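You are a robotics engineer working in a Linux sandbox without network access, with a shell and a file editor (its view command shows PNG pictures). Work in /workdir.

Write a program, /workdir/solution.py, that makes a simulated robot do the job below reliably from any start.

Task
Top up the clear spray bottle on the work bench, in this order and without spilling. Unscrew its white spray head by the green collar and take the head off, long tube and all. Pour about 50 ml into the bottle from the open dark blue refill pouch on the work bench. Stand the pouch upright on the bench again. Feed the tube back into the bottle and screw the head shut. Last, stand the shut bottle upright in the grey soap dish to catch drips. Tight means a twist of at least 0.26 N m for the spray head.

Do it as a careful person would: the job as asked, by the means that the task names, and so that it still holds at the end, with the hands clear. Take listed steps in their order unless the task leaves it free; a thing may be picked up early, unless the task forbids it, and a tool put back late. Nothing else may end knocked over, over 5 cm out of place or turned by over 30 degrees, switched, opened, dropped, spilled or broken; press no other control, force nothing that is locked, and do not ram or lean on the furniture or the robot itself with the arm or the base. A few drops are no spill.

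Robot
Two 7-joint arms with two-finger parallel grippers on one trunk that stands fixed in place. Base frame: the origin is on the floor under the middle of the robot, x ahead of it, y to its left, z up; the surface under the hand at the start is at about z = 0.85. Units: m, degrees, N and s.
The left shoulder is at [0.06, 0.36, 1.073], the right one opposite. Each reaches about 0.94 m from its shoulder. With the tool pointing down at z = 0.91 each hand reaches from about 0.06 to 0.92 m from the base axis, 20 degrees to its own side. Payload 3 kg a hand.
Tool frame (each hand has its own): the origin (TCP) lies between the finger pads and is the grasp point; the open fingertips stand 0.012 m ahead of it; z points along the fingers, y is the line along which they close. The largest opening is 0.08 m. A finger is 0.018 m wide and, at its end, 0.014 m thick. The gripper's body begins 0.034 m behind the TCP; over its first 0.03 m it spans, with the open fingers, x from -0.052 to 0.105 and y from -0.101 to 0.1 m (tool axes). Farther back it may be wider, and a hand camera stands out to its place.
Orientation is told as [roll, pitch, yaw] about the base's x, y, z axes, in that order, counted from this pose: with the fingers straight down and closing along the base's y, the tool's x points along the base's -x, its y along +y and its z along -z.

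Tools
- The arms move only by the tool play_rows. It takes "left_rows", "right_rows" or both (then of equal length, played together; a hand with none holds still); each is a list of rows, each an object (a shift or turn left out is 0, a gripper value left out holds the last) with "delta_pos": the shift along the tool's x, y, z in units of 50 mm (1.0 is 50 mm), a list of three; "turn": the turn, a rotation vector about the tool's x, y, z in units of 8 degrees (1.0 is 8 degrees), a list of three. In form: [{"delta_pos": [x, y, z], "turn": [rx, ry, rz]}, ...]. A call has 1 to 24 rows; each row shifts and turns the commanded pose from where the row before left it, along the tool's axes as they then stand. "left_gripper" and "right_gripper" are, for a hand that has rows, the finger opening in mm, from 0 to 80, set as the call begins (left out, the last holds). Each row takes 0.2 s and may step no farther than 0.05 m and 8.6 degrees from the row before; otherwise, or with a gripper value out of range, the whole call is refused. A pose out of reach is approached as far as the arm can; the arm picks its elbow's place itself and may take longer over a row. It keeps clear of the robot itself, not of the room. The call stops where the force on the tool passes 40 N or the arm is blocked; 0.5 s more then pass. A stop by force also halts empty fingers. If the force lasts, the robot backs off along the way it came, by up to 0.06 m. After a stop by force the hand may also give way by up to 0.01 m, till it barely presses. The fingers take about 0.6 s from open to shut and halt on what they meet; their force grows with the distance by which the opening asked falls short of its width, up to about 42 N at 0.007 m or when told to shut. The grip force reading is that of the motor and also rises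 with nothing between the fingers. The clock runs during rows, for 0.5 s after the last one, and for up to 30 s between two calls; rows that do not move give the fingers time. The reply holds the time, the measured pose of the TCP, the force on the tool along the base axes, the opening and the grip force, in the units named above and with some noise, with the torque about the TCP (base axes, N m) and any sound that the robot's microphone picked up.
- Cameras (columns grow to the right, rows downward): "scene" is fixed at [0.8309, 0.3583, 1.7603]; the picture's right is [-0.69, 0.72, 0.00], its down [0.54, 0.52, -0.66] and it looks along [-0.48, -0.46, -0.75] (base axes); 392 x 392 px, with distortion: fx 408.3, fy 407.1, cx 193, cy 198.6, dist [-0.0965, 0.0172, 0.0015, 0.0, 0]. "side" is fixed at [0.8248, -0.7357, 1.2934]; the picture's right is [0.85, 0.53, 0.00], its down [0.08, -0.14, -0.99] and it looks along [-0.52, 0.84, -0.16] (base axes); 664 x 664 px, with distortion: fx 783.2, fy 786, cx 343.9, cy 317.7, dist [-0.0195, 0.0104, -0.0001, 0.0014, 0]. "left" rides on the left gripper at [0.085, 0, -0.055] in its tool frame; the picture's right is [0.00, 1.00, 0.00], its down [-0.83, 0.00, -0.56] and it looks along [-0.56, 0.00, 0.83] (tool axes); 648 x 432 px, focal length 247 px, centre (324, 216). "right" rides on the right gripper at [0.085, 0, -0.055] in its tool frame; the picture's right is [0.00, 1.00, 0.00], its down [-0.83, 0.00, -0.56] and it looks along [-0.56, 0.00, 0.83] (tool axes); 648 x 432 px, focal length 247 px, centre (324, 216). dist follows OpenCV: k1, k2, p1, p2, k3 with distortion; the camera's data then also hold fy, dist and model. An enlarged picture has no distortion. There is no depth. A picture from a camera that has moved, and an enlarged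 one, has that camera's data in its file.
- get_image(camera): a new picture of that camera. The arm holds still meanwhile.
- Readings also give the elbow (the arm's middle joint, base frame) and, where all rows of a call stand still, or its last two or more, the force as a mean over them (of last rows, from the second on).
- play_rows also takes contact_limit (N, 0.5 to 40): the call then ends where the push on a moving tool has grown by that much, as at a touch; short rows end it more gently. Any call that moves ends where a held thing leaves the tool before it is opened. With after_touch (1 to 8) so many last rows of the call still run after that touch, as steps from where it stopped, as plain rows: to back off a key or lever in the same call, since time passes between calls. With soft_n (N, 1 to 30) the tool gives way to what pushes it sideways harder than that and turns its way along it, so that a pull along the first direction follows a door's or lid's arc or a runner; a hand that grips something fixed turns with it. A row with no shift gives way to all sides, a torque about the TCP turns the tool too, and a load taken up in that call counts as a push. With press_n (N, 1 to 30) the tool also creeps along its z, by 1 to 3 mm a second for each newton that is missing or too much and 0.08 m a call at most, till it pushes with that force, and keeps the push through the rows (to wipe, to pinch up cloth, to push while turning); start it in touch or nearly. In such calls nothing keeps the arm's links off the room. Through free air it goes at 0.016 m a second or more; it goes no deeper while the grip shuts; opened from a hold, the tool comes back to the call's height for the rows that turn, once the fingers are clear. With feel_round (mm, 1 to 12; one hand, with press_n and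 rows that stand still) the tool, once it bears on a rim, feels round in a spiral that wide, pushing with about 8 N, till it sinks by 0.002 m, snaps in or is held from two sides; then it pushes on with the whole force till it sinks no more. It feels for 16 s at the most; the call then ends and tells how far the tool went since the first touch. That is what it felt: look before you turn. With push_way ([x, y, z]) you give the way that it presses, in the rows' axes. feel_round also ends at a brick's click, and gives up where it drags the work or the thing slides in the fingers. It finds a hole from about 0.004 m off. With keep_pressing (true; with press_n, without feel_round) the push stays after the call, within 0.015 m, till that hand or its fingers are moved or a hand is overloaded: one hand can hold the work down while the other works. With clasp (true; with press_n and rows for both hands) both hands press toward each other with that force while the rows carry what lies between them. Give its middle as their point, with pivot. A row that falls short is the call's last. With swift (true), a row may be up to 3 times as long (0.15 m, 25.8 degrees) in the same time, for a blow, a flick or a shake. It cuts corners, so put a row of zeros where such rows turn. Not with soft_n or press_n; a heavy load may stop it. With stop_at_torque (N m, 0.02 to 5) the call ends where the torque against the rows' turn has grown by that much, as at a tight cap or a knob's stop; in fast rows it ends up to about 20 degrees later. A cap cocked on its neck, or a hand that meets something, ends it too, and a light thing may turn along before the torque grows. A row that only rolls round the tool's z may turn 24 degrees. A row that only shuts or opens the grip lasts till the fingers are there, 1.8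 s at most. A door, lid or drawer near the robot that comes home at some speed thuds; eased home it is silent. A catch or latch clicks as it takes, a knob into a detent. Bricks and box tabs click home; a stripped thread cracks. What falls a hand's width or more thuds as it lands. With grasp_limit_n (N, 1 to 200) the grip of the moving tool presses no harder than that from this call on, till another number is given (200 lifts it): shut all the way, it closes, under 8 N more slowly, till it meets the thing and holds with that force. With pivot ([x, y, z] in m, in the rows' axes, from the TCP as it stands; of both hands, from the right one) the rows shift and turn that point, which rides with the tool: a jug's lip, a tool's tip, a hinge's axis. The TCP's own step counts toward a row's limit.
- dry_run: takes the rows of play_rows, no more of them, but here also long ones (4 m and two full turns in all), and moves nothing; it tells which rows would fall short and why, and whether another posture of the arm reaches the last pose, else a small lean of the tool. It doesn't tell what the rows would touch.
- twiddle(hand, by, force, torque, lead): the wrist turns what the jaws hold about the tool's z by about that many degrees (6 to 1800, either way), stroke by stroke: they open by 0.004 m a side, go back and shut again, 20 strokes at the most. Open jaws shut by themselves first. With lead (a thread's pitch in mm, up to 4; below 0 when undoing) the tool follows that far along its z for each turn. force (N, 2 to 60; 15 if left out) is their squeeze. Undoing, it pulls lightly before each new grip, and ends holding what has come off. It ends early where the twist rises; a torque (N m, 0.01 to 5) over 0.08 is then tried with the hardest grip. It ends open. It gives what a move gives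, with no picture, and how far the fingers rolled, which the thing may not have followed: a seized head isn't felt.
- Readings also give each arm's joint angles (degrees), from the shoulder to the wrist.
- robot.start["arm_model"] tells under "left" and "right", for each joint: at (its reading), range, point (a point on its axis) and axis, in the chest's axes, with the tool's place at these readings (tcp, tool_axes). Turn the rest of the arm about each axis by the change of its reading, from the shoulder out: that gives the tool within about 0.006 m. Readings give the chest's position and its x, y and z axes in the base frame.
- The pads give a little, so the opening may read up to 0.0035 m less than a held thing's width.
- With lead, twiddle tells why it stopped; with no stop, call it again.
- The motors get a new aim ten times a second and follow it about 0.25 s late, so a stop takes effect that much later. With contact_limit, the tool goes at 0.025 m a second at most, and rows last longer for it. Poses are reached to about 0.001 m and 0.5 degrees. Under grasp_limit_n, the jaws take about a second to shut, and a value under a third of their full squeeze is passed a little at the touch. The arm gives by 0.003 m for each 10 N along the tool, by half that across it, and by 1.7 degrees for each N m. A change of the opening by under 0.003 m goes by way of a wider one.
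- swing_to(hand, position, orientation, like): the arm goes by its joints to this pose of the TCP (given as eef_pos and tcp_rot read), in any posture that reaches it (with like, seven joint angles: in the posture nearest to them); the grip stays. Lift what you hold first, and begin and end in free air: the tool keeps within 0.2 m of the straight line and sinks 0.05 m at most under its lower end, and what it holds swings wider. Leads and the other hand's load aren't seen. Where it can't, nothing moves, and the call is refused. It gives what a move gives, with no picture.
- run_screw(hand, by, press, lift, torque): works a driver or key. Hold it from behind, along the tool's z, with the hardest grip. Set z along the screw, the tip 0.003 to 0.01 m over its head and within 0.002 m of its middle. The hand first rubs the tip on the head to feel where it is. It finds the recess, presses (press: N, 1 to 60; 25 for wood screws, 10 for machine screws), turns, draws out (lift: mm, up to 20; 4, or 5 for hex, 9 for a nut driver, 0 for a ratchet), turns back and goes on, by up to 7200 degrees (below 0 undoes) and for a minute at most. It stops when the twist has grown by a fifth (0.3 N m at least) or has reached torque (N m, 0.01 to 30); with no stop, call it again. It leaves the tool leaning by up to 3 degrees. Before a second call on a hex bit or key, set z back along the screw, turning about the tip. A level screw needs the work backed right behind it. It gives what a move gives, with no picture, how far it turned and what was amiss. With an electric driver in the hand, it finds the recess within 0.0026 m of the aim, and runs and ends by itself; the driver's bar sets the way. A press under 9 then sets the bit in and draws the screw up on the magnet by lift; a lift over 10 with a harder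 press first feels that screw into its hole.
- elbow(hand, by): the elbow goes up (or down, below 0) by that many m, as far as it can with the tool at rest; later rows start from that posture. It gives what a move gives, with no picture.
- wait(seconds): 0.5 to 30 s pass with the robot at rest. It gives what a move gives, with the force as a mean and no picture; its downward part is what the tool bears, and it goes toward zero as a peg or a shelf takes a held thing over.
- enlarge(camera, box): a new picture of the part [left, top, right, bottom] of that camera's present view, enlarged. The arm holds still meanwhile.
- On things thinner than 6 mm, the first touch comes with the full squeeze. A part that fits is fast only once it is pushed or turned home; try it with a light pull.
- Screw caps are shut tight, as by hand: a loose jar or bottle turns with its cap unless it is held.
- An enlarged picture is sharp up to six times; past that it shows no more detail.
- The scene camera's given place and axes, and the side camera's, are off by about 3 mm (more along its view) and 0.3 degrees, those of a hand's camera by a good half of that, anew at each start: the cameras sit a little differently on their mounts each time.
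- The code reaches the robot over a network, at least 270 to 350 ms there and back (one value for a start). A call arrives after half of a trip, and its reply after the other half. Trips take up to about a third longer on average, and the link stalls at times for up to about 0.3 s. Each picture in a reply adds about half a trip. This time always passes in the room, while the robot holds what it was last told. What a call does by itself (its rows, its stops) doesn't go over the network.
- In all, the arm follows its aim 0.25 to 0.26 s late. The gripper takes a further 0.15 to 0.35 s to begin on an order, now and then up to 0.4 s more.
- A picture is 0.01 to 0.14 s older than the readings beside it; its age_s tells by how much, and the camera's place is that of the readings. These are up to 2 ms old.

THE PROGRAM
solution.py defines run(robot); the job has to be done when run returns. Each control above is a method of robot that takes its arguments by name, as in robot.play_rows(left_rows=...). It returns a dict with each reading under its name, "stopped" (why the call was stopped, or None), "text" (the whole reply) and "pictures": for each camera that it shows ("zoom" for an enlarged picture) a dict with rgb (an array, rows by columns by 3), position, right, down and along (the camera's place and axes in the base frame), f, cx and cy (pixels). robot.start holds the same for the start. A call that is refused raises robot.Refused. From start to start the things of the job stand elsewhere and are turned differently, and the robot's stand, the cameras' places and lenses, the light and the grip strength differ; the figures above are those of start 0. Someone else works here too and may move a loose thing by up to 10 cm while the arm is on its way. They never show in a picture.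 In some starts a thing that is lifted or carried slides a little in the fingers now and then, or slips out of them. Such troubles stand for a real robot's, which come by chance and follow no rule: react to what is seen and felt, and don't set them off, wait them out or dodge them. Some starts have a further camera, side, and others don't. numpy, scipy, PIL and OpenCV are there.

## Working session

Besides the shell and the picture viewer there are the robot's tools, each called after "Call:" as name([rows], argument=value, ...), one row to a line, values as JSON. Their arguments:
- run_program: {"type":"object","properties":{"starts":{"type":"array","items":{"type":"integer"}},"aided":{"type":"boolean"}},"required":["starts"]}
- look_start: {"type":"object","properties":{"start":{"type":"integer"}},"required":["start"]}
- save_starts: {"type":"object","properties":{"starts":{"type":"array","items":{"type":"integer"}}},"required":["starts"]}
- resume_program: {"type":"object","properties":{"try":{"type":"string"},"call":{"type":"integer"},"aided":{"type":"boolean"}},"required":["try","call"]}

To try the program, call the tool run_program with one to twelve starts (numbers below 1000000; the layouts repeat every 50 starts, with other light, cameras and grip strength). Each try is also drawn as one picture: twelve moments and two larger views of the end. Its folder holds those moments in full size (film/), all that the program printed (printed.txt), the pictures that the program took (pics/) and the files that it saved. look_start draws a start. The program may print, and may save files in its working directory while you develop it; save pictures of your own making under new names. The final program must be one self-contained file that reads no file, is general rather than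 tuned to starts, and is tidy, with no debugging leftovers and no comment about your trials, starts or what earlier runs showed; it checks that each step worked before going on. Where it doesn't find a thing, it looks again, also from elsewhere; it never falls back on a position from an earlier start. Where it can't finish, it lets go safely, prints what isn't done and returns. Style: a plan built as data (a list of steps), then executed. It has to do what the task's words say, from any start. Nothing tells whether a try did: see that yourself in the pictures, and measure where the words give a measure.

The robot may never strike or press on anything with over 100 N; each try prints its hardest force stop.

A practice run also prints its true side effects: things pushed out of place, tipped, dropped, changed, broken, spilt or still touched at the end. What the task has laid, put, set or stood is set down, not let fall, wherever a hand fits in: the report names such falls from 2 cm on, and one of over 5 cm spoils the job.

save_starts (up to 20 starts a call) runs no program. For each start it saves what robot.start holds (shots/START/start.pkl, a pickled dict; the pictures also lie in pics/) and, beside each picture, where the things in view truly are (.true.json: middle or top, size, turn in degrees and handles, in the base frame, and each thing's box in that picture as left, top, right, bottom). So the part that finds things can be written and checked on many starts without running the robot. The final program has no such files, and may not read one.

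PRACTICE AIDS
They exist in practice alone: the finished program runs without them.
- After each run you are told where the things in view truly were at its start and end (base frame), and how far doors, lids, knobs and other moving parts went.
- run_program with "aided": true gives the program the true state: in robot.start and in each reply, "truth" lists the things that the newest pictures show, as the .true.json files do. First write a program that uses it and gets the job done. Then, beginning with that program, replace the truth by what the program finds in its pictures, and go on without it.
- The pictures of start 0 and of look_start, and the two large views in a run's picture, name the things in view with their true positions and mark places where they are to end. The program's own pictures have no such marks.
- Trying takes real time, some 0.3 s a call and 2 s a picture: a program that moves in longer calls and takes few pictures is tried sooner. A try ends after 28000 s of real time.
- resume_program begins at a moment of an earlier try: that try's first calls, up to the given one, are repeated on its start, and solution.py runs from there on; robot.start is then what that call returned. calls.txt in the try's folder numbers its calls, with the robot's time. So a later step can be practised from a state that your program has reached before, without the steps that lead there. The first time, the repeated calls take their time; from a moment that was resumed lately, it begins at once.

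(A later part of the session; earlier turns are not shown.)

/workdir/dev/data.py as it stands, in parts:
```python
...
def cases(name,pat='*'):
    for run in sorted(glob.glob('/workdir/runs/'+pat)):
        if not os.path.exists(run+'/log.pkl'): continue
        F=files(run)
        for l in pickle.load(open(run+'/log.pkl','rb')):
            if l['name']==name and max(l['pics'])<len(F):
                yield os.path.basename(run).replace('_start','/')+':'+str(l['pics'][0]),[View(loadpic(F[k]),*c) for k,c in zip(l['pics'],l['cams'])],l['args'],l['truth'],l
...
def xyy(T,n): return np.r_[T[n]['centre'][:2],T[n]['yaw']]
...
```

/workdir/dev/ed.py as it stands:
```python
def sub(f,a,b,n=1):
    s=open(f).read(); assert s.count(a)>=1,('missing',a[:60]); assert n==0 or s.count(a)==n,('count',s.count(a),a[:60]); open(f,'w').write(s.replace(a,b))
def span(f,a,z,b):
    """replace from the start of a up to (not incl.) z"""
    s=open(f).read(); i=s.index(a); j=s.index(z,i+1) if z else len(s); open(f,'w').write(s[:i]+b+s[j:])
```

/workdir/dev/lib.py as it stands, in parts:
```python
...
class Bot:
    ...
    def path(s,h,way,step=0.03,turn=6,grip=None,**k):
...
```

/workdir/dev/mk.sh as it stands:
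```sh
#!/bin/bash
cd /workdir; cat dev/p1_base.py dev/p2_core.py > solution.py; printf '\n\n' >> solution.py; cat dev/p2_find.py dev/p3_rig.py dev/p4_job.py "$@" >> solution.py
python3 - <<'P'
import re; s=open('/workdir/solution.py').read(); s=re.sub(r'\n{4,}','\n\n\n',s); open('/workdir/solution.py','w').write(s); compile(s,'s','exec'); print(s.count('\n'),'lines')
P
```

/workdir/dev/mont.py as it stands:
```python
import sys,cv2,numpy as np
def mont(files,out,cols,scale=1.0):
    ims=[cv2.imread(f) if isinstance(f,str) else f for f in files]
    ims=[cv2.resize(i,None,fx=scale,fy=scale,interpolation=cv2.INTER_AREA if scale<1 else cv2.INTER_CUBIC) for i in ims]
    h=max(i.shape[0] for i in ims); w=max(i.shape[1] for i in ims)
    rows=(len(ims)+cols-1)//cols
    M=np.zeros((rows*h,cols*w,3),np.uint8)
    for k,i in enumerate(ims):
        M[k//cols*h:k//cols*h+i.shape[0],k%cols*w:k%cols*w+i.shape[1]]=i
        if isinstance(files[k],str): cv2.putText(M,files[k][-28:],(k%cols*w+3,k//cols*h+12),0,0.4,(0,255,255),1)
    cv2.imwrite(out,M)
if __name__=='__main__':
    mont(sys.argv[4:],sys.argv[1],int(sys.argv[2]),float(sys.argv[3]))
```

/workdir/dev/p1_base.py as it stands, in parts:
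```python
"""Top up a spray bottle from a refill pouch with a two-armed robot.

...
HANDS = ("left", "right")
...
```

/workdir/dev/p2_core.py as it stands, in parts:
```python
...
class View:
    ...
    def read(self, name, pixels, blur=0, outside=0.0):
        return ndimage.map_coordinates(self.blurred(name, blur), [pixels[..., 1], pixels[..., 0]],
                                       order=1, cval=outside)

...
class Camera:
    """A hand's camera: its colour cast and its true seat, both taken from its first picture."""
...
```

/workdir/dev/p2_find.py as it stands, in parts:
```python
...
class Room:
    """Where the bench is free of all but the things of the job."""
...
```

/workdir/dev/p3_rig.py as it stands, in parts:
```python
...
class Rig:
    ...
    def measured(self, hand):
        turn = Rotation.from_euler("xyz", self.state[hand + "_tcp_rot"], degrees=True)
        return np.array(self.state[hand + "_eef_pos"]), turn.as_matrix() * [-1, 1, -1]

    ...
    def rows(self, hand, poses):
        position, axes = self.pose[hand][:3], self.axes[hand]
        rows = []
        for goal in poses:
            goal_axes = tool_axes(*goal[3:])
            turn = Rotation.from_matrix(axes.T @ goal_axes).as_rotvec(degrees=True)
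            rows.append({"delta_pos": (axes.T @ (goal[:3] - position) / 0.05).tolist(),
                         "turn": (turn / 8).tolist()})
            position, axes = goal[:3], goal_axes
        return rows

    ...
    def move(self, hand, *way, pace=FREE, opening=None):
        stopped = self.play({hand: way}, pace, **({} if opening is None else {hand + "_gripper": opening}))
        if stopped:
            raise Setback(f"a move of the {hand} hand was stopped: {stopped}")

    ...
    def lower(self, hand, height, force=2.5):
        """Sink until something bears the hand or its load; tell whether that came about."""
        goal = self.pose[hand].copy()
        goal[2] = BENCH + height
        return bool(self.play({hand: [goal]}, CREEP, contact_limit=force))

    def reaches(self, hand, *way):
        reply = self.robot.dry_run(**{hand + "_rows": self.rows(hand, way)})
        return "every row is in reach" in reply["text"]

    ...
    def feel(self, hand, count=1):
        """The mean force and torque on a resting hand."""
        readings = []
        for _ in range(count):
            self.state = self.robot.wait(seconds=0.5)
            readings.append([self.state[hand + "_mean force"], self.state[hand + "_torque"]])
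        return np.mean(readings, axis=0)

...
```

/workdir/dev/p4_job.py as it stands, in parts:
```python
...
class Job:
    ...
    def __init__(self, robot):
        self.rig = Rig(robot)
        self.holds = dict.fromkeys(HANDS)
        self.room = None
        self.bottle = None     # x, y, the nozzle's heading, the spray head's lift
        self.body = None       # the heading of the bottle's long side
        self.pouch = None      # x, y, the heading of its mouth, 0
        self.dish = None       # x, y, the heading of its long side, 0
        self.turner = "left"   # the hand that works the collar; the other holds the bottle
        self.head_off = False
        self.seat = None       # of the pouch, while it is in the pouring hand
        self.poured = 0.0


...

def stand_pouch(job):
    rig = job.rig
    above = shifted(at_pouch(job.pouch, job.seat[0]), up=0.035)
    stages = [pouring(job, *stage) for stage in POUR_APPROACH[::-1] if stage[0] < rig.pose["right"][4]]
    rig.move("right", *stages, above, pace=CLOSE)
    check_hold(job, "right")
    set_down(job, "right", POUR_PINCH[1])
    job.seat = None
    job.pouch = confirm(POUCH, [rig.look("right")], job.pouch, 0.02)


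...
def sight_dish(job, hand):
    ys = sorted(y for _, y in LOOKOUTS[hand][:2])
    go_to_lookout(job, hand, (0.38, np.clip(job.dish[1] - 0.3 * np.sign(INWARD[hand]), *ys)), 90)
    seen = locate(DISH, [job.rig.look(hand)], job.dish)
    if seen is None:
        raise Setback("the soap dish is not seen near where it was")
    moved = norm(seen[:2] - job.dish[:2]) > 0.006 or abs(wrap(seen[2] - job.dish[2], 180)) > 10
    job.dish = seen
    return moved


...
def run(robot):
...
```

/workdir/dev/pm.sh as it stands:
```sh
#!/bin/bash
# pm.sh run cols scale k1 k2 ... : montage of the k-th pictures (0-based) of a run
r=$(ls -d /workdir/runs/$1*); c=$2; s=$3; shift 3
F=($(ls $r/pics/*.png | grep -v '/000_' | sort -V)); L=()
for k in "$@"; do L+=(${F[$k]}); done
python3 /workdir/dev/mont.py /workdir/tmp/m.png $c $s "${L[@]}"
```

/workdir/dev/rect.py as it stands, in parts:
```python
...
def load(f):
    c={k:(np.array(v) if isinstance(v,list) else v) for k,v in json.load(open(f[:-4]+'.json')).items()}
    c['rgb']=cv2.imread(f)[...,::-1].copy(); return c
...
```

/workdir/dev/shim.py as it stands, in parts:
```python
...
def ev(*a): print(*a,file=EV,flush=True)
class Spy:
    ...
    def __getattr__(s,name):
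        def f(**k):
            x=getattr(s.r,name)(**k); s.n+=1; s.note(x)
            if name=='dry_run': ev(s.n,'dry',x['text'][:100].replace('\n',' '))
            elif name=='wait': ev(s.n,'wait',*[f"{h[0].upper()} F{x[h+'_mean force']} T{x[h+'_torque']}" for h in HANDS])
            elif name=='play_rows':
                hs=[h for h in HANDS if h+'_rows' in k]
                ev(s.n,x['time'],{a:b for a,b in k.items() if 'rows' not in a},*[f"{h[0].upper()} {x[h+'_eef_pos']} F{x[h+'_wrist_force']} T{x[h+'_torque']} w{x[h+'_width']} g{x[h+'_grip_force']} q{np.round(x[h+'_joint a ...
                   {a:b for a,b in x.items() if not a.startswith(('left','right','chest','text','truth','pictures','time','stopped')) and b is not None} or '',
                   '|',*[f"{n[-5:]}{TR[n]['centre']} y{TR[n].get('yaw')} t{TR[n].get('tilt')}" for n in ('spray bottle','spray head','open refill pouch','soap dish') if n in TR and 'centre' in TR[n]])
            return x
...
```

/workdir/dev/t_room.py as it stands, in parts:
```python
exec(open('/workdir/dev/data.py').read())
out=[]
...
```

```bash
cd /workdir && cat > dev/mock.py <<'E'
exec(open('/workdir/dev/data.py').read())
exec(open('/workdir/dev/p3_rig.py').read()+open('/workdir/dev/p4_job.py').read())
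import random,warnings,traceback; warnings.simplefilter('ignore')
n,V,a,T,l=[c for c in cases('dish','015_start5')][0]
B,P,D=[np.r_[xyy(T,k),0] for k in('spray bottle','open refill pouch','soap dish')]
RM=Room(V,[B,P,D]); Room=lambda *a:RM
d=pickle.load(open('/workdir/shots/5/start.pkl','rb'))
FAIL=0
class M:
    class Refused(Exception): pass
    def __init__(s):
        s.start=d; s.st=dict(d); s.p={h:np.array(d[h+'_eef_pos']) for h in HANDS}; s.R={h:np.diag([-1.,1,-1]) for h in HANDS}; s.lv=0.02; s.n=0; s.t=0
    def rep(s,stop=None):
        s.n+=1
        for h in HANDS:
            s.st[h+'_eef_pos']=s.p[h].tolist(); s.st[h+'_tcp_rot']=Rotation.from_matrix(s.R[h]*[-1,1,-1]).as_euler('xyz',degrees=True)
            s.st[h+'_mean force']=[0,0,-9 if J.bottle is not None and J.bottle[3]<0.004 else 0]; s.st[h+'_torque']=[0,0,0.5 if J.bottle is not None and J.bottle[3]<=0 else 0]
        return dict(s.st,stopped=stop,text='every row is in reach',pictures={'left':0,'right':0,'zoom':0})
    def play_rows(s,**k):
        json.dumps(k)
        for h in HANDS:
            rows=k.get(h+'_rows',[]); assert len(rows)<=24
            for r in rows:
                dp=np.array(r.get('delta_pos',[0,0,0]))*.05; tu=np.array(r.get('turn',[0,0,0]))*8; assert norm(dp)<=.05 and norm(tu)<=8.6,(dp,tu)
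                s.p[h]=s.p[h]+s.R[h]@dp; s.R[h]=s.R[h]@Rotation.from_rotvec(tu,degrees=True).as_matrix()
            if h+'_gripper' in k: s.st[h+'_width']=k[h+'_gripper']/1000 or np.mean(J.holds[h].widths)
            if J.holds[h] and random.random()<FAIL/20: s.st[h+'_width']=0
        s.t+=.2*max(len(k.get(h+'_rows',[])) for h in HANDS)+.9
        return s.rep('touch' if k.get('contact_limit')==2.5 or random.random()<FAIL/20 else None)
    def wait(s,**k): return s.rep()
    dry_run=get_image=enlarge=wait
Camera.view=lambda s,p:None
def locate(m,v,near=None,w=0):
    if random.random()<FAIL: return None
    return np.array(near,float) if near is not None else {'spray head':B,'pouch':P if J.pouch is None else J.pouch,'soap dish':D}[m.name].copy()
find_seat=lambda v,t,a,n:n
def liquid_level(v,b): R.lv+=.002; return R.lv
_J=Job
def Job(r):
    global J; J=_J(r); return J
for seed in range(int(sys.argv[1]) if len(sys.argv)>1 else 1):
    random.seed(seed); FAIL=0.04 if seed else 0; R=M(); run(R); print('--',seed,R.n,round(R.t))
E
python3 dev/mock.py 12 2>&1 | cut -c1-150 | tail -70
```

```text
Done: poured about 51 ml.
-- 0 308 542
Setback: the collar is not seen where it was expected.
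Setback: the collar is not seen where it was expected.
Setback: the right hand does not hold the collar.
Done: poured about 51 ml.
-- 1 415 781
Done: poured about 51 ml.
-- 2 308 542
Setback: the collar is not seen where it was expected.
Setback: the collar is not seen where it was expected.
Done: poured about 51 ml.
-- 3 427 787
Setback: a move of the left hand was stopped: touch.
Done: poured about 51 ml.
-- 4 330 565
Setback: the spray head is not seen where it was expected.
Setback: a move of the left hand was stopped: touch.
Setback: a move of the right hand was stopped: touch.
Setback: the pouch is not seen where it was expected.
Traceback (most recent call last):
  File "/workdir/dev/mock.py", line 42, in <module>
    random.seed(seed); FAIL=0.04 if seed else 0; R=M(); run(R); print('--',seed,R.n,round(R.t))
                                                        ~~~^^^
  File "<string>", line 752, in run
  File "<string>", line 742, in carry_out
  File "<string>", line 568, in stand_pouch
TypeError: 'NoneType' object is not subscriptable
```

```bash
cd /workdir && python3 - <<'E'
import sys; sys.path.insert(0,'dev')
from ed import *
f='dev/p4_job.py'
sub(f,'''def stand_pouch(job):
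    rig = job.rig
''','''def stand_pouch(job):
    """Right the pouch and stand it where it was, unless that is done already."""
    if job.seat is None:
        return
    rig = job.rig
''')
E
python3 dev/mock.py 40 2>&1 | grep -v Setback | cut -c1-150 | grep -v '^--' | sort | uniq -c; dev/mk.sh dev/shim.py
```

```text
      1                                                         ~~~^^^
      1     random.seed(seed); FAIL=0.04 if seed else 0; R=M(); run(R); print('--',seed,R.n,round(R.t))
      1   File "/workdir/dev/mock.py", line 42, in <module>
      1   File "<string>", line 167, in check_hold
      1   File "<string>", line 590, in feed_tube
      1   File "<string>", line 745, in carry_out
      1   File "<string>", line 755, in run
      1 AttributeError: 'NoneType' object has no attribute 'name'
     13 Done: poured about 51 ml.
      1 Traceback (most recent call last):
1308 lines
```

Call:
run_program(starts=[0,5,7,12], aided=true)

```text
start 0: the program ran to its end; ended at 646 s after 284 calls; force stops 0; side effects: none; picture: runs/016_start0/film.png
truly, at the start (base frame, m): spray bottle middle [0.462, 0.1, 0.969], turned -90.0 degrees; open refill pouch middle [0.446, -0.179, 0.975], turned 166.0 degrees; bench top top [0.585, -0.02, 0.85], turned -90.0 degrees; soap dish middle [0.612, 0.061, 0.862], turned 53.0 degrees; spray head middle [0.462, 0.1, 0.999], turned -90.0 degrees; spray nozzle middle [0.462, 0.052, 1.12], turned to 90.0 degrees (shut 0.0, open 90.0); trigger middle [0.462, 0.067, 1.088], turned to -0.0 degrees (shut 0.0, open 19.0); junior shampoo bottle middle [0.87, 0.17, 1.439], turned -80.0 degrees; shower gel bottle middle [0.87, 0.06, 1.43], turned -98.0 degrees
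truly, at the end (base frame, m): spray bottle middle [0.441, 0.055, 0.969], turned -92.0 degrees; open refill pouch middle [0.396, -0.358, 0.975], turned 80.0 degrees; bench top top [0.585, -0.02, 0.85], turned -90.0 degrees; soap dish middle [0.612, 0.061, 0.862], turned 53.0 degrees
truly, parts that move: spray nozzle turns from 0 (shut) to 90 (open) degrees: 90 at the start, 90 to 90 on the way, 90 at the end; trigger turns from 0 (shut) to 19 (open) degrees: -0 at the start, -0 to -0 on the way, -0 at the end; middle bench drawer slides from 0 (shut) to 340 (open) mm: 0 at the start, 0 to 0 on the way, 0 at the end; right bench drawer slides from 0 (shut) to 340 (open) mm: 0 at the start, 0 to 0 on the way, 0 at the end
survey 0 make_room 8 park_pouch 9 Setback: a move of the right hand was stopped: stopped in row 17 (right hand): the held thing left the tool; the commanded pose is now the measured one.
make_room 27 park_pouch 28 Setback: the right hand does not hold the pouch.
make_room 44 park_pouch 45 centre_bottle 58 unscrew 74 take_head_off 141 park_pouch 147 sight_neck 161 take_pouch 166 pour 173 Setback: the bottle's neck is not seen where it was expected.
Setback: the pouch is not seen where it was expected.
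park_pouch 195 sight_neck 208 take_pouch 213 pour 220 Setback: the bottle's neck is not seen where it was expected.
Setback: the pouch is not seen where it was expected.
Not done: pour from the pouch into the bottle; stand the pouch on the bench again; feed the tube back into the bottle; screw the spray head shut; stand the bottle in the soap dish; take the hands away

start 5: the program ran to its end; ended at 720 s after 338 calls; force stops 0; side effects: none; picture: runs/016_start5/film.png
truly, at the start (base frame, m): spray bottle middle [0.366, 0.15, 0.969], turned -90.0 degrees; open refill pouch middle [0.493, 0.053, 0.975], turned 178.0 degrees; bench top top [0.585, 0.03, 0.85], turned -90.0 degrees; soap dish middle [0.564, 0.212, 0.862], turned -82.0 degrees; spray nozzle middle [0.366, 0.102, 1.12], turned to 90.0 degrees (shut 0.0, open 90.0); spray head middle [0.366, 0.15, 0.999], turned -90.0 degrees; trigger middle [0.366, 0.117, 1.088], turned to -0.0 degrees (shut 0.0, open 19.0)
truly, at the end (base frame, m): spray bottle middle [0.567, 0.212, 0.978], turned -60.0 degrees; open refill pouch middle [0.331, -0.362, 0.975], turned 80.0 degrees; bench top top [0.585, 0.03, 0.85], turned -90.0 degrees; soap dish middle [0.564, 0.212, 0.862], turned -82.0 degrees; spray head middle [0.567, 0.212, 1.009], turned -64.0 degrees; spray nozzle middle [0.588, 0.169, 1.129], turned to 90.0 degrees (shut 0.0, open 90.0); trigger middle [0.582, 0.182, 1.098], turned to -0.0 degrees (shut 0.0, open 19.0)
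truly, parts that move: spray nozzle turns from 0 (shut) to 90 (open) degrees: 90 at the start, 90 to 90 on the way, 90 at the end; trigger turns from 0 (shut) to 19 (open) degrees: -0 at the start, -0 to -0 on the way, -0 at the end; middle bench drawer slides from 0 (shut) to 340 (open) mm: 0 at the start, 0 to 0 on the way, 0 at the end; soap dispenser pump slides from 0 (shut) to 13 (open) mm: -0 at the start, -0 to -0 on the way, -0 at the end
survey 0 make_room 8 park_pouch 24 centre_bottle 38 unscrew 53 take_head_off 120 park_pouch 126 sight_neck 126 take_pouch 130 pour 137 stand_pouch 197 feed_tube 205 seat_collar 213 screw_shut 219 into_dish 302 clear_hands 336 Done: poured about 48 ml.

start 7: the program ran to its end; ended at 784 s after 376 calls; force stops 0; side effects: none; picture: runs/016_start7/film.png
truly, at the start (base frame, m): spray bottle middle [0.48, 0.153, 0.969], turned -90.0 degrees; open refill pouch middle [0.689, 0.02, 0.975], turned 163.0 degrees; bench top top [0.635, -0.02, 0.85], turned -90.0 degrees; soap dish middle [0.623, 0.217, 0.862], turned 97.0 degrees; spray nozzle middle [0.48, 0.105, 1.12], turned to 90.0 degrees (shut 0.0, open 90.0); spray head middle [0.48, 0.152, 0.999], turned -90.0 degrees; trigger middle [0.48, 0.119, 1.088], turned to -0.0 degrees (shut 0.0, open 19.0); soda crystals tub middle [0.92, 0.33, 1.405], turned -89.0 degrees; fabric softener middle [0.92, 0.5, 1.473], turned -98.0 degrees; lid middle [0.92, 0.33, 1.466], turned -89.0 degrees
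truly, at the end (base frame, m): spray bottle middle [0.622, 0.219, 0.978], turned -79.0 degrees; open refill pouch middle [0.399, -0.388, 0.975], turned 77.0 degrees; bench top top [0.635, -0.02, 0.85], turned -90.0 degrees; soap dish middle [0.623, 0.217, 0.862], turned 97.0 degrees; spray head middle [0.622, 0.219, 1.009], turned -91.0 degrees; spray nozzle middle [0.621, 0.171, 1.129], turned to 90.0 degrees (shut 0.0, open 90.0)
truly, parts that move: spray nozzle turns from 0 (shut) to 90 (open) degrees: 90 at the start, 90 to 90 on the way, 90 at the end; trigger turns from 0 (shut) to 19 (open) degrees: -0 at the start, -0 to -0 on the way, -0 at the end; middle bench drawer slides from 0 (shut) to 340 (open) mm: 0 at the start, 0 to 0 on the way, 0 at the end; right bench drawer slides from 0 (shut) to 340 (open) mm: 0 at the start, 0 to 0 on the way, 0 at the end; soap dispenser pump slides from 0 (shut) to 13 (open) mm: -0 at the start, -0 to -0 on the way, -0 at the end; left bench drawer slides from 0 (shut) to 340 (open) mm: 0 at the start, 0 to 0 on the way, 0 at the end
survey 0 make_room 8 park_pouch 9 centre_bottle 23 unscrew 38 take_head_off 105 park_pouch 111 sight_neck 111 take_pouch 115 pour 122 stand_pouch 188 feed_tube 196 seat_collar 204 Setback: the collar does not sit on the neck.
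feed_tube 241 seat_collar 249 screw_shut 255 into_dish 344 clear_hands 373 Done: poured about 56 ml.

start 12: the program ran to its end; ended at 772 s after 377 calls; force stops 0; side effects: none; picture: runs/016_start12/film.png
truly, at the start (base frame, m): spray bottle middle [0.368, 0.1, 0.969], turned -90.0 degrees; open refill pouch middle [0.41, -0.22, 0.975], turned -94.0 degrees; bench top top [0.585, -0.02, 0.85], turned -90.0 degrees; soap dish middle [0.437, -0.025, 0.862], turned -8.0 degrees; spray head middle [0.368, 0.099, 0.999], turned -90.0 degrees; spray nozzle middle [0.368, 0.052, 1.12], turned to 90.0 degrees (shut 0.0, open 90.0); trigger middle [0.368, 0.066, 1.088], turned to -0.0 degrees (shut 0.0, open 19.0); measuring jug middle [0.579, -0.27, 0.922], turned -120.0 degrees
truly, at the end (base frame, m): spray bottle middle [0.442, -0.025, 0.978], turned -15.0 degrees; open refill pouch middle [0.404, -0.332, 0.975], turned 80.0 degrees; bench top top [0.585, -0.02, 0.85], turned -90.0 degrees; soap dish middle [0.437, -0.025, 0.862], turned -8.0 degrees; spray nozzle middle [0.487, -0.042, 1.129], turned to 90.0 degrees (shut 0.0, open 90.0)
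truly, parts that move: spray nozzle turns from 0 (shut) to 90 (open) degrees: 90 at the start, 90 to 90 on the way, 90 at the end; trigger turns from 0 (shut) to 19 (open) degrees: -0 at the start, -0 to -0 on the way, -0 at the end; middle bench drawer slides from 0 (shut) to 340 (open) mm: 0 at the start, 0 to 0 on the way, 0 at the end; right bench drawer slides from 0 (shut) to 340 (open) mm: 0 at the start, 0 to 0 on the way, 0 at the end; left bench drawer slides from 0 (shut) to 340 (open) mm: 0 at the start, 0 to 0 on the way, 0 at the end
survey 0 make_room 8 park_pouch 9 centre_bottle 24 Setback: the collar is not seen where it was expected.
make_room 46 park_pouch 47 centre_bottle 47 unscrew 51 take_head_off 118 park_pouch 124 sight_neck 138 take_pouch 143 pour 150 stand_pouch 210 feed_tube 218 seat_collar 226 screw_shut 232 into_dish 345 clear_hands 374 Done: poured about 50 ml.
```

```bash
cd /workdir; cat > dev/ev.py <<'E'
import sys,re,glob
# ev.py run from to [fields]  : compact events. fields: F force, T torque, q joints, b,h,p,d truths
run=glob.glob('/workdir/runs/'+sys.argv[1].replace('/','_start'))[0]; a,b=int(sys.argv[2]),int(sys.argv[3]); fl=sys.argv[4] if len(sys.argv)>4 else 'F'
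n=0
for l in open(run+'/events.txt'):
    w=l.split()
    if w and w[0].isdigit(): n=int(w[0])
    if not a<=n<=b: continue
    for k,p in dict(F=r' F\[.*?\]',T=r' T\[.*?\]',q=r' q\[.*?\]',b=r' ottle\[.*?\] y\S+ t\S+',h=r'  head\[.*?\] y\S+ t\S+',p=r' pouch\[.*?\] y\S+ t\S+',d=r'  dish\[.*?\] y\S+ t\S+',g=r' g-?\d+\.\d+').items():
        if k not in fl: l=re.sub(p,'',l)
    l=re.sub(r'; the commanded pose is now the measured one|\{\} |_gripper|stopped in |\'','',l).replace(', ',',').replace('0.','.')
    print(re.sub(' +',' ',l.strip())[:260])
E
python3 dev/ev.py 016/0 9 58 Fpg; echo; grep -h SEE runs/016_start0/events.txt | tail -32 | cut -c1-120
```

```text
9 2.8 {left: 80} L [.36,.3823,1.4173] F[.1,-.1,.0] w.08 g.0 | pouch[.446,-.179,.975] y166.0 t0
== park_pouch
10 dry every row is in reach
11 23.7 R [.4423,-.1784,1.1612] F[.7,.1,.7] w.0801 g.0 | pouch[.446,-.179,.975] y166.0 t0
SEE pouch [4] [.4453,-.18,164.5879,.0] .67 err [-.7,-1.0] -1
13 27.1 {right: 34} R [.4458,-.1788,1.0843] F[.1,.1,.4] w.0336 g.1 | pouch[.446,-.179,.975] y166.0 t0
14 28.9 {right: 0,grasp_limit_n: 200} R [.4457,-.1788,1.0844] F[-.7,-.1,-.5] w.0016 g42.0 | pouch[.446,-.179,.976] y164.0 t0
15 3.8 R [.4448,-.181,1.1138] F[.4,-.4,-2.0] w.0013 g42.0 | pouch[.443,-.181,.981] y164.0 t0
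16 34.0 R [.3986,-.3899,1.1158] F[.0,.3,-1.8] w.0013 g42.0 | pouch[.398,-.39,.983] y165.0 t0
17 38.0 R [.3994,-.3891,1.1148] F[.5,-.4,-.3] w.0002 g32.2 STOP row 17 (right hand): the held thing left the tool | pouch[.4,-.39,.975] y115.0 t0
18 39.7 {right: 34,grasp_limit_n: 200} R [.3993,-.3892,1.1147] F[-.5,-.7,1.1] w.0338 g.0 | pouch[.4,-.39,.975] y115.0 t0
19 41.7 R [.3989,-.3892,1.1969] F[.7,-.1,.9] w.0338 g.2 | pouch[.4,-.39,.975] y115.0 t0
20 43.1 {left: 80} L [.3599,.3817,1.4175] F[.4,-.5,.4] w.08 g.0 | pouch[.4,-.39,.975] y115.0 t0
22 46.6 {right: 80} R [.3596,-.359,1.4195] F[-.5,-.2,.3] w.0799 g.0 | pouch[.4,-.39,.975] y115.0 t0
24 49.5 {left: 80} L [.3627,.1421,1.4175] F[.5,-1.0,1.0] w.08 g.0 | pouch[.4,-.39,.975] y115.0 t0
26 52.3 {right: 80} R [.3605,-.1391,1.4214] F[-.6,.7,-1.5] w.0799 g.0 | pouch[.4,-.39,.975] y115.0 t0
SEE head [5,6,7,8] [.4619,.0987,-91.3028,.0] .54 err [-.1,-1.3] -1
SEE bottle [5,6,7,8] [.4606,.0989,274.2098,.0] .23 err [-1.4,-1.1] 4
SEE pouch [5,6,7,8] [.398,-.3909,114.771,.0] .47 err [-2.0,-.9] 0
SEE dish [5,6,7,8] [.6093,.0576,51.7907,.0] .64 err [-2.7,-3.4] -1
== make_room
28 6.9 {left: 80} L [.3613,.3788,1.4185] F[-.2,-.1,-.4] w.08 g.1 | pouch[.4,-.39,.975] y115.0 t0
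== park_pouch
29 dry every row is in reach
30 65.4 R [.3999,-.3901,1.1586] F[-.1,-.1,-.3] w.0799 g.0 | pouch[.4,-.39,.975] y115.0 t0
SEE pouch [9] [.3992,-.3908,114.084,.0] .58 err [-.8,-.8] -1
32 68.9 {right: 34} R [.3983,-.3911,1.0854] F[-.2,-.6,-.1] w.0343 g.0 | pouch[.4,-.39,.975] y115.0 t0
33 7.5 {right: 0,grasp_limit_n: 200} R [.3983,-.391,1.0854] F[.2,.0,-1.0] w.0017 g42.0 | pouch[.398,-.391,.975] y114.0 t0
34 72.3 R [.3986,-.3903,1.1155] F[.7,-.2,.3] w.0 g31.0 | pouch[.398,-.39,.975] y114.0 t0
35 74.2 {right: 34,grasp_limit_n: 200} R [.3986,-.3903,1.1153] F[-.6,-.2,.7] w.0341 g.0 | pouch[.398,-.39,.975] y114.0 t0
36 76.2 R [.3995,-.3916,1.1943] F[.0,.4,-.4] w.0341 g.1 | pouch[.398,-.39,.975] y114.0 t0
37 77.6 {left: 80} L [.3606,.3798,1.4182] F[-.5,.4,.0] w.08 g.1 | pouch[.398,-.39,.975] y114.0 t0
39 82.3 {right: 80} R [.3594,-.3604,1.4199] F[-.9,-.4,-.6] w.0801 g.0 | pouch[.398,-.39,.975] y114.0 t0
41 85.3 {left: 80} L [.359,.142,1.4199] F[.2,-.5,-.5] w.08 g.1 | pouch[.398,-.39,.975] y114.0 t0
43 88.0 {right: 80} R [.359,-.1397,1.4192] F[-.8,-.3,-.3] w.0801 g.0 | pouch[.398,-.39,.975] y114.0 t0
SEE head [10,11,12,13] [.4618,.0984,-91.0603,.0] .54 err [-.2,-1.6] -1
SEE bottle [10,11,12,13] [.4601,.0984,275.5911,.0] .23 err [-1.9,-1.6] 6
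SEE pouch [10,11,12,13] [.3959,-.3913,114.0316,.0] .47 err [-2.1,-1.3] 0
SEE dish [10,11,12,13] [.6095,.0571,52.0845,.0] .63 err [-2.5,-3.9] -1
== make_room
45 96.7 {left: 80} L [.3606,.3805,1.4199] F[.0,-.4,-.1] w.08 g.1 | pouch[.398,-.39,.975] y114.0 t0
== park_pouch
46 dry every row is in reach
47 101.3 R [.3964,-.3918,1.1591] F[.1,.6,.7] w.0801 g.1 | pouch[.398,-.39,.975] y114.0 t0
SEE pouch [14] [.3981,-.3906,113.7772,.0] .57 err [.1,-.6] 0
49 104.8 {right: 34} R [.3973,-.3908,1.0844] F[-.5,-.9,-1.3] w.0336 g.0 | pouch[.398,-.39,.975] y114.0 t0
50 106.4 {right: 0,grasp_limit_n: 200} R [.3974,-.3908,1.0845] F[.2,-.5,-.7] w.0019 g42.0 | pouch[.397,-.39,.976] y114.0 t0
51 108.2 R [.3978,-.3914,1.1146] F[-.1,-.9,-1.6] w.0019 g41.5 | pouch[.398,-.391,1.006] y114.0 t0
52 109.7 R [.4011,-.391,1.1139] F[.4,-.6,-1.4] w.0019 g41.7 | pouch[.401,-.391,1.005] y114.0 t0
53 112.9 R [.4007,-.3909,1.1152] F[-.4,-.2,-1.3] w.0019 g42.5 | pouch[.4,-.39,1.006] y8.0 t0
54 116.5 {contact_limit: 2.5} R [.3997,-.3905,1.0919] F[-.4,-.4,-1.0] w.0019 g42.3 | pouch[.399,-.39,.983] y8.0 t0
55 118.8 {contact_limit: 2.5} R [.4011,-.3906,1.0843] F[-.1,-.9,-.2] w.0019 g42.1 STOP row 7 (right hand): the force on the tool changed by as much as was asked; the commanded pose now lies on the rows line,as far along as the tool got | pouch[.401,-.39,.976] 
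56 12.4 {right: 34,grasp_limit_n: 200} R [.4011,-.3907,1.0843] F[.2,-.6,.2] w.0338 g.1 | pouch[.4,-.39,.975] y8.0 t0
57 122.5 R [.4014,-.3897,1.1641] F[.6,.4,.0] w.0338 g.0 | pouch[.4,-.39,.975] y8.0 t0
SEE pouch [15] [.4031,-.3906,84.3744,.0] .47 err [3.1,-.6] 4
== centre_bottle

SEE pouch [39, 40] [0.3928, -0.3463, 80.5312, 0.0] 0.48  err [-1.2, -1.3] 1
SEE dish [39, 40] [0.6095, 0.0549, 52.9209, 0.0] 0.71  err [-2.5, -6.1] 0
SEE pouch [41] [0.397, -0.3454, 84.9815, 0.0] 0.55  err [3.0, -0.4] 5
SEE pouch [42] [0.3936, -0.3874, 84.5648, 0.0] 0.57  err [2.6, -1.4] 5
SEE neck [43, 44] [0.4427, 0.055, 379.8516, 0.0] 0.22  err [1.7, 0.0] 112
SEE pouch [45] [0.3906, -0.3845, 80.1555, 0.0] 0.44  err [-0.4, 1.5] 0
SEE pouch [46] [0.392, -0.384, 80.1623, 0.0] 0.46  err [1.0, 2.0] 0
SEE pouch [45, 46] [0.391, -0.3843, 79.6137, 0.0] 0.44  err [-0.0, 1.7] 0
SEE level 47 65.0
SEE seat [48, 49] [-1.9, 1.1, 0.6] 0.78
SEE neck [48] [0.4397, 0.055, 379.8516, 0.0] 0.31  err [-1.3, -0.0] 112
SEE seat [50, 51] [-7.2, -0.4, -2.5] 0.78
SEE neck [50] [0.4397, 0.055, 379.8516, 0.0] 0.39  err [-1.3, -0.0] 112
SEE level 52 64.3
SEE seat [53, 54] [-7.2, -0.3, -3.1] 0.8
SEE neck [53] [0.4398, 0.0546, 379.8516, 0.0] 0.37  err [-1.2, -0.4] 112
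SEE level 55 64.6
SEE seat [56, 57] [-6.8, -0.5, -2.9] 0.78
SEE neck [56] [0.4398, 0.055, 379.8516, 0.0] 0.34  err [-1.2, 0.0] 112
SEE level 58 64.6
SEE seat [59, 60] [-7.0, -0.5, -2.4] 0.71
SEE neck [59] [0.4398, 0.0546, 379.8516, 0.0] 0.39  err [-1.2, -0.4] 112
SEE level 61 64.3
SEE seat [62, 63] [-6.7, -0.5, -2.1] 0.67
SEE neck [62] [0.4398, 0.0545, 379.8516, 0.0] 0.4  err [-1.2, -0.5] 112
SEE level 64 64.6
SEE seat [65, 66] [-6.7, -0.5, -2.0] 0.68
SEE neck [65] [0.4398, 0.0548, 379.8516, 0.0] 0.37  err [-1.2, -0.2] 112
SEE level 67 65.0
SEE seat [68, 69] [-6.6, -0.3, -1.7] 0.64
SEE neck [68] [0.4394, 0.0807, 379.8516, 0.0] 0.15  err [-1.6, 25.7] 112
SEE pouch [70] [0.397, -0.3557, 79.9301, 0.0] 0.4  err [1.0, 2.3] 0
```

```bash
cd /workdir && python3 dev/ev.py 016/0 168 190 Fpb | cut -c1-190; echo ...; python3 dev/ev.py 016/0 216 275 Fpb | grep -v 'SEE\|wait' | cut -c1-170; dev/pm.sh 016_start0 4 0.6 35 36 37 38 48 49 50 51 65 66 68 69
```

```text
169 372.1 R [.3567,-.5014,1.0817] F[.4,.5,.9] w.0339 | ottle[.441,.055,.969] y-92.0 t0 pouch[.388,-.384,.975] y8.0 t0
SEE pouch [32] [.3901,-.3814,8.2162,.0] .56 err [2.1,2.6] 0
SEE pouch [31,32] [.3896,-.3825,8.3341,.0] .54 err [1.6,1.5] 0
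171 376.3 {right: 34} R [.3836,-.4251,1.0817] F[-.7,.7,-.4] w.0339 | ottle[.441,.055,.969] y-92.0 t0 pouch[.388,-.384,.975] y8.0 t0
172 377.9 {right: 0,grasp_limit_n: 200} R [.3838,-.4249,1.0816] F[.4,.0,.0] w.002 | ottle[.441,.055,.969] y-92.0 t0 pouch[.391,-.384,.976] y8.0 t0
173 38.0 R [.3831,-.4259,1.1162] F[.2,-.9,-1.5] w.002 | ottle[.441,.055,.969] y-92.0 t0 pouch[.39,-.387,.995] y8.0 t0
== pour
SEE level 33 65.3
175 385.3 R [.3979,-.2362,1.1355] F[-.2,.1,-1.0] w.002 | ottle[.441,.055,.969] y-92.0 t0 pouch[.402,-.212,1.01] y8.0 t7
176 39.1 R [.4152,-.1009,1.1718] F[-.1,.2,-.9] w.002 | ottle[.441,.055,.969] y-92.0 t0 pouch[.412,-.121,1.046] y8.0 t27
177 395.0 R [.4305,-.0087,1.209] F[.3,-.5,-1.3] w.002 | ottle[.441,.055,.969] y-92.0 t0 pouch[.416,-.093,1.113] y8.0 t60
SEE seat [34,35] [-11.1,-1.7,-.7] .74
SEE neck [34] [.4395,.0552,379.8516,.0] .33 err [-1.5,.2] 112
180 398.7 R [.4393,.0238,1.1988] F[.0,-.5,-1.1] w.002 | ottle[.441,.055,.969] y-92.0 t0 pouch[.424,-.065,1.108] y8.0 t63
SEE seat [36,37] [-1.6,-1.9,-.8] .76
SEE neck [36] [.4392,.0725,379.8516,.0] .21 err [-1.8,17.5] 112
183 405.6 R [.4209,-.0758,1.1868] F[-.4,-.2,-.8] w.002 | ottle[.441,.055,.969] y-92.0 t0 pouch[.418,-.093,1.06] y8.0 t26
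184 41.9 R [.4018,-.2107,1.1384] F[.5,-.1,-.9] w.002 | ottle[.441,.055,.969] y-92.0 t0 pouch[.409,-.166,1.019] y8.0 t3
185 416.1 R [.3819,-.4232,1.1179] F[.5,.0,-2.1] w.002 | ottle[.441,.055,.969] y-92.0 t0 pouch[.392,-.362,1.006] y8.0 t11
186 419.7 {contact_limit: 2.5} R [.3806,-.4263,1.0956] F[.6,.0,.8] w.002 STOP row 14 (right hand): the force on the tool changed by as much as was asked; the commanded pose now lies on the r
187 421.3 {right: 34,grasp_limit_n: 200} R [.3806,-.4263,1.0956] F[-.1,-.3,.0] w.0337 | ottle[.441,.055,.969] y-92.0 t0 pouch[.394,-.345,.975] y8.0 t0
188 423.4 R [.3671,-.5027,1.0807] F[.3,.3,-.1] w.0337 | ottle[.441,.055,.969] y-92.0 t0 pouch[.394,-.345,.975] y8.0 t0
SEE pouch [38] [.3949,-.3397,8.157,.0] .43 err [.9,5.3] 0
190 429.1 L [.3941,.3152,1.325] F[.4,-.1,.7] w.0324 | ottle[.441,.055,.969] y-92.0 t0 pouch[.394,-.345,.975] y8.0 t0
...
216 489.2 R [.3678,-.5064,1.0827] F[.5,-.8,-1.0] w.0338 | ottle[.441,.055,.969] y-92.0 t0 pouch[.391,-.386,.975] y8.0 t0
218 493.4 {right: 34} R [.3843,-.426,1.0831] F[.0,.8,.6] w.0338 | ottle[.441,.055,.969] y-92.0 t0 pouch[.391,-.386,.975] y8.0 t0
219 495.2 {right: 0,grasp_limit_n: 200} R [.3843,-.4261,1.0831] F[-.7,-.7,-1.1] w.0019 | ottle[.441,.055,.969] y-92.0 t0 pouch[.392,-.386,.976] y79.0 t0
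220 497.3 R [.384,-.4271,1.1183] F[.2,1.0,-2.2] w.0019 | ottle[.441,.055,.969] y-92.0 t0 pouch[.392,-.388,1.01] y79.0 t0
== pour
222 502.6 R [.3999,-.2359,1.1349] F[.7,-.1,-1.5] w.0019 | ottle[.441,.055,.969] y-92.0 t0 pouch[.404,-.209,1.023] y8.0 t7
223 507.4 R [.4159,-.0997,1.1733] F[.2,.6,-1.8] w.0019 | ottle[.441,.055,.969] y-92.0 t0 pouch[.414,-.113,1.059] y8.0 t27
224 512.2 R [.4313,-.0088,1.2086] F[-.8,.6,-1.6] w.0019 | ottle[.441,.055,.969] y-92.0 t0 pouch[.418,-.081,1.12] y8.0 t60
227 516.6 R [.4374,.0237,1.1989] F[.1,-.1,-.8] w.0019 | ottle[.441,.055,.969] y-92.0 t0 pouch[.422,-.065,1.127] y8.0 t72
230 522.0 R [.4388,.0324,1.2003] F[.3,.6,-1.4] w.0019 | ottle[.441,.055,.969] y-92.0 t0 pouch[.423,-.055,1.127] y8.0 t71
231 525.6 R [.4385,.0247,1.1973] F[.5,-.8,-1.7] w.0019 | ottle[.441,.055,.969] y-92.0 t0 pouch[.424,-.057,1.118] y8.0 t67
237 535.6 R [.4391,.0292,1.1985] F[-.3,.1,-1.6] w.0019 | ottle[.441,.055,.969] y-92.0 t0 pouch[.424,-.055,1.121] y8.0 t68
243 545.8 R [.4404,.0314,1.1983] F[-1.4,-.2,-1.8] w.0019 | ottle[.441,.055,.969] y-92.0 t0 pouch[.425,-.056,1.124] y8.0 t71
249 555.8 R [.4411,.0358,1.1987] F[-.1,1.1,-1.6] w.0019 | ottle[.441,.055,.969] y-92.0 t0 pouch[.426,-.053,1.127] y8.0 t72
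255 565.6 R [.4403,.0385,1.2012] F[-.8,.2,-1.4] w.0019 | ottle[.441,.055,.969] y-92.0 t0 pouch[.424,-.053,1.133] y79.0 t74
261 575.5 R [.4417,.0411,1.2009] F[-.1,.6,-2.0] w.0019 | ottle[.441,.055,.969] y-92.0 t0 pouch[.426,-.052,1.136] y8.0 t76
267 586.2 R [.4234,-.0576,1.1958] F[-.4,.4,-1.1] w.0019 | ottle[.441,.055,.969] y-92.0 t0 pouch[.418,-.086,1.084] y8.0 t35
268 591.8 R [.4051,-.1912,1.1375] F[.6,-.4,-1.6] w.0019 | ottle[.441,.055,.969] y-92.0 t0 pouch[.412,-.153,1.029] y8.0 t1
269 597.4 R [.3835,-.4276,1.1168] F[.4,.0,-1.0] w.0019 | ottle[.441,.055,.969] y-92.0 t0 pouch[.393,-.374,1.016] y8.0 t8
270 601.3 {contact_limit: 2.5} R [.3837,-.4284,1.0916] F[.8,.3,-2.3] w.0019 | ottle[.441,.055,.969] y-92.0 t0 pouch[.393,-.375,.99] y8.0 t8
271 603.5 {contact_limit: 2.5} R [.3835,-.4272,1.083] F[.0,1.1,-.6] w.0019 STOP row 7 (right hand): the force on the tool changed by as much as was asked; the commanded p
272 605.1 {right: 34,grasp_limit_n: 200} R [.3835,-.4273,1.083] F[-.4,-.2,-.3] w.0339 | ottle[.441,.055,.969] y-92.0 t0 pouch[.396,-.358,.975] y8.0 t0
273 607.1 R [.3678,-.5052,1.0745] F[.3,-.2,.3] w.0339 | ottle[.441,.055,.969] y-92.0 t0 pouch[.396,-.358,.975] y8.0 t0
275 612.9 L [.3991,.3121,1.3247] F[-.2,-.1,-.3] w.0324 | ottle[.441,.055,.969] y-92.0 t0 pouch[.396,-.358,.975] y8.0 t0
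```

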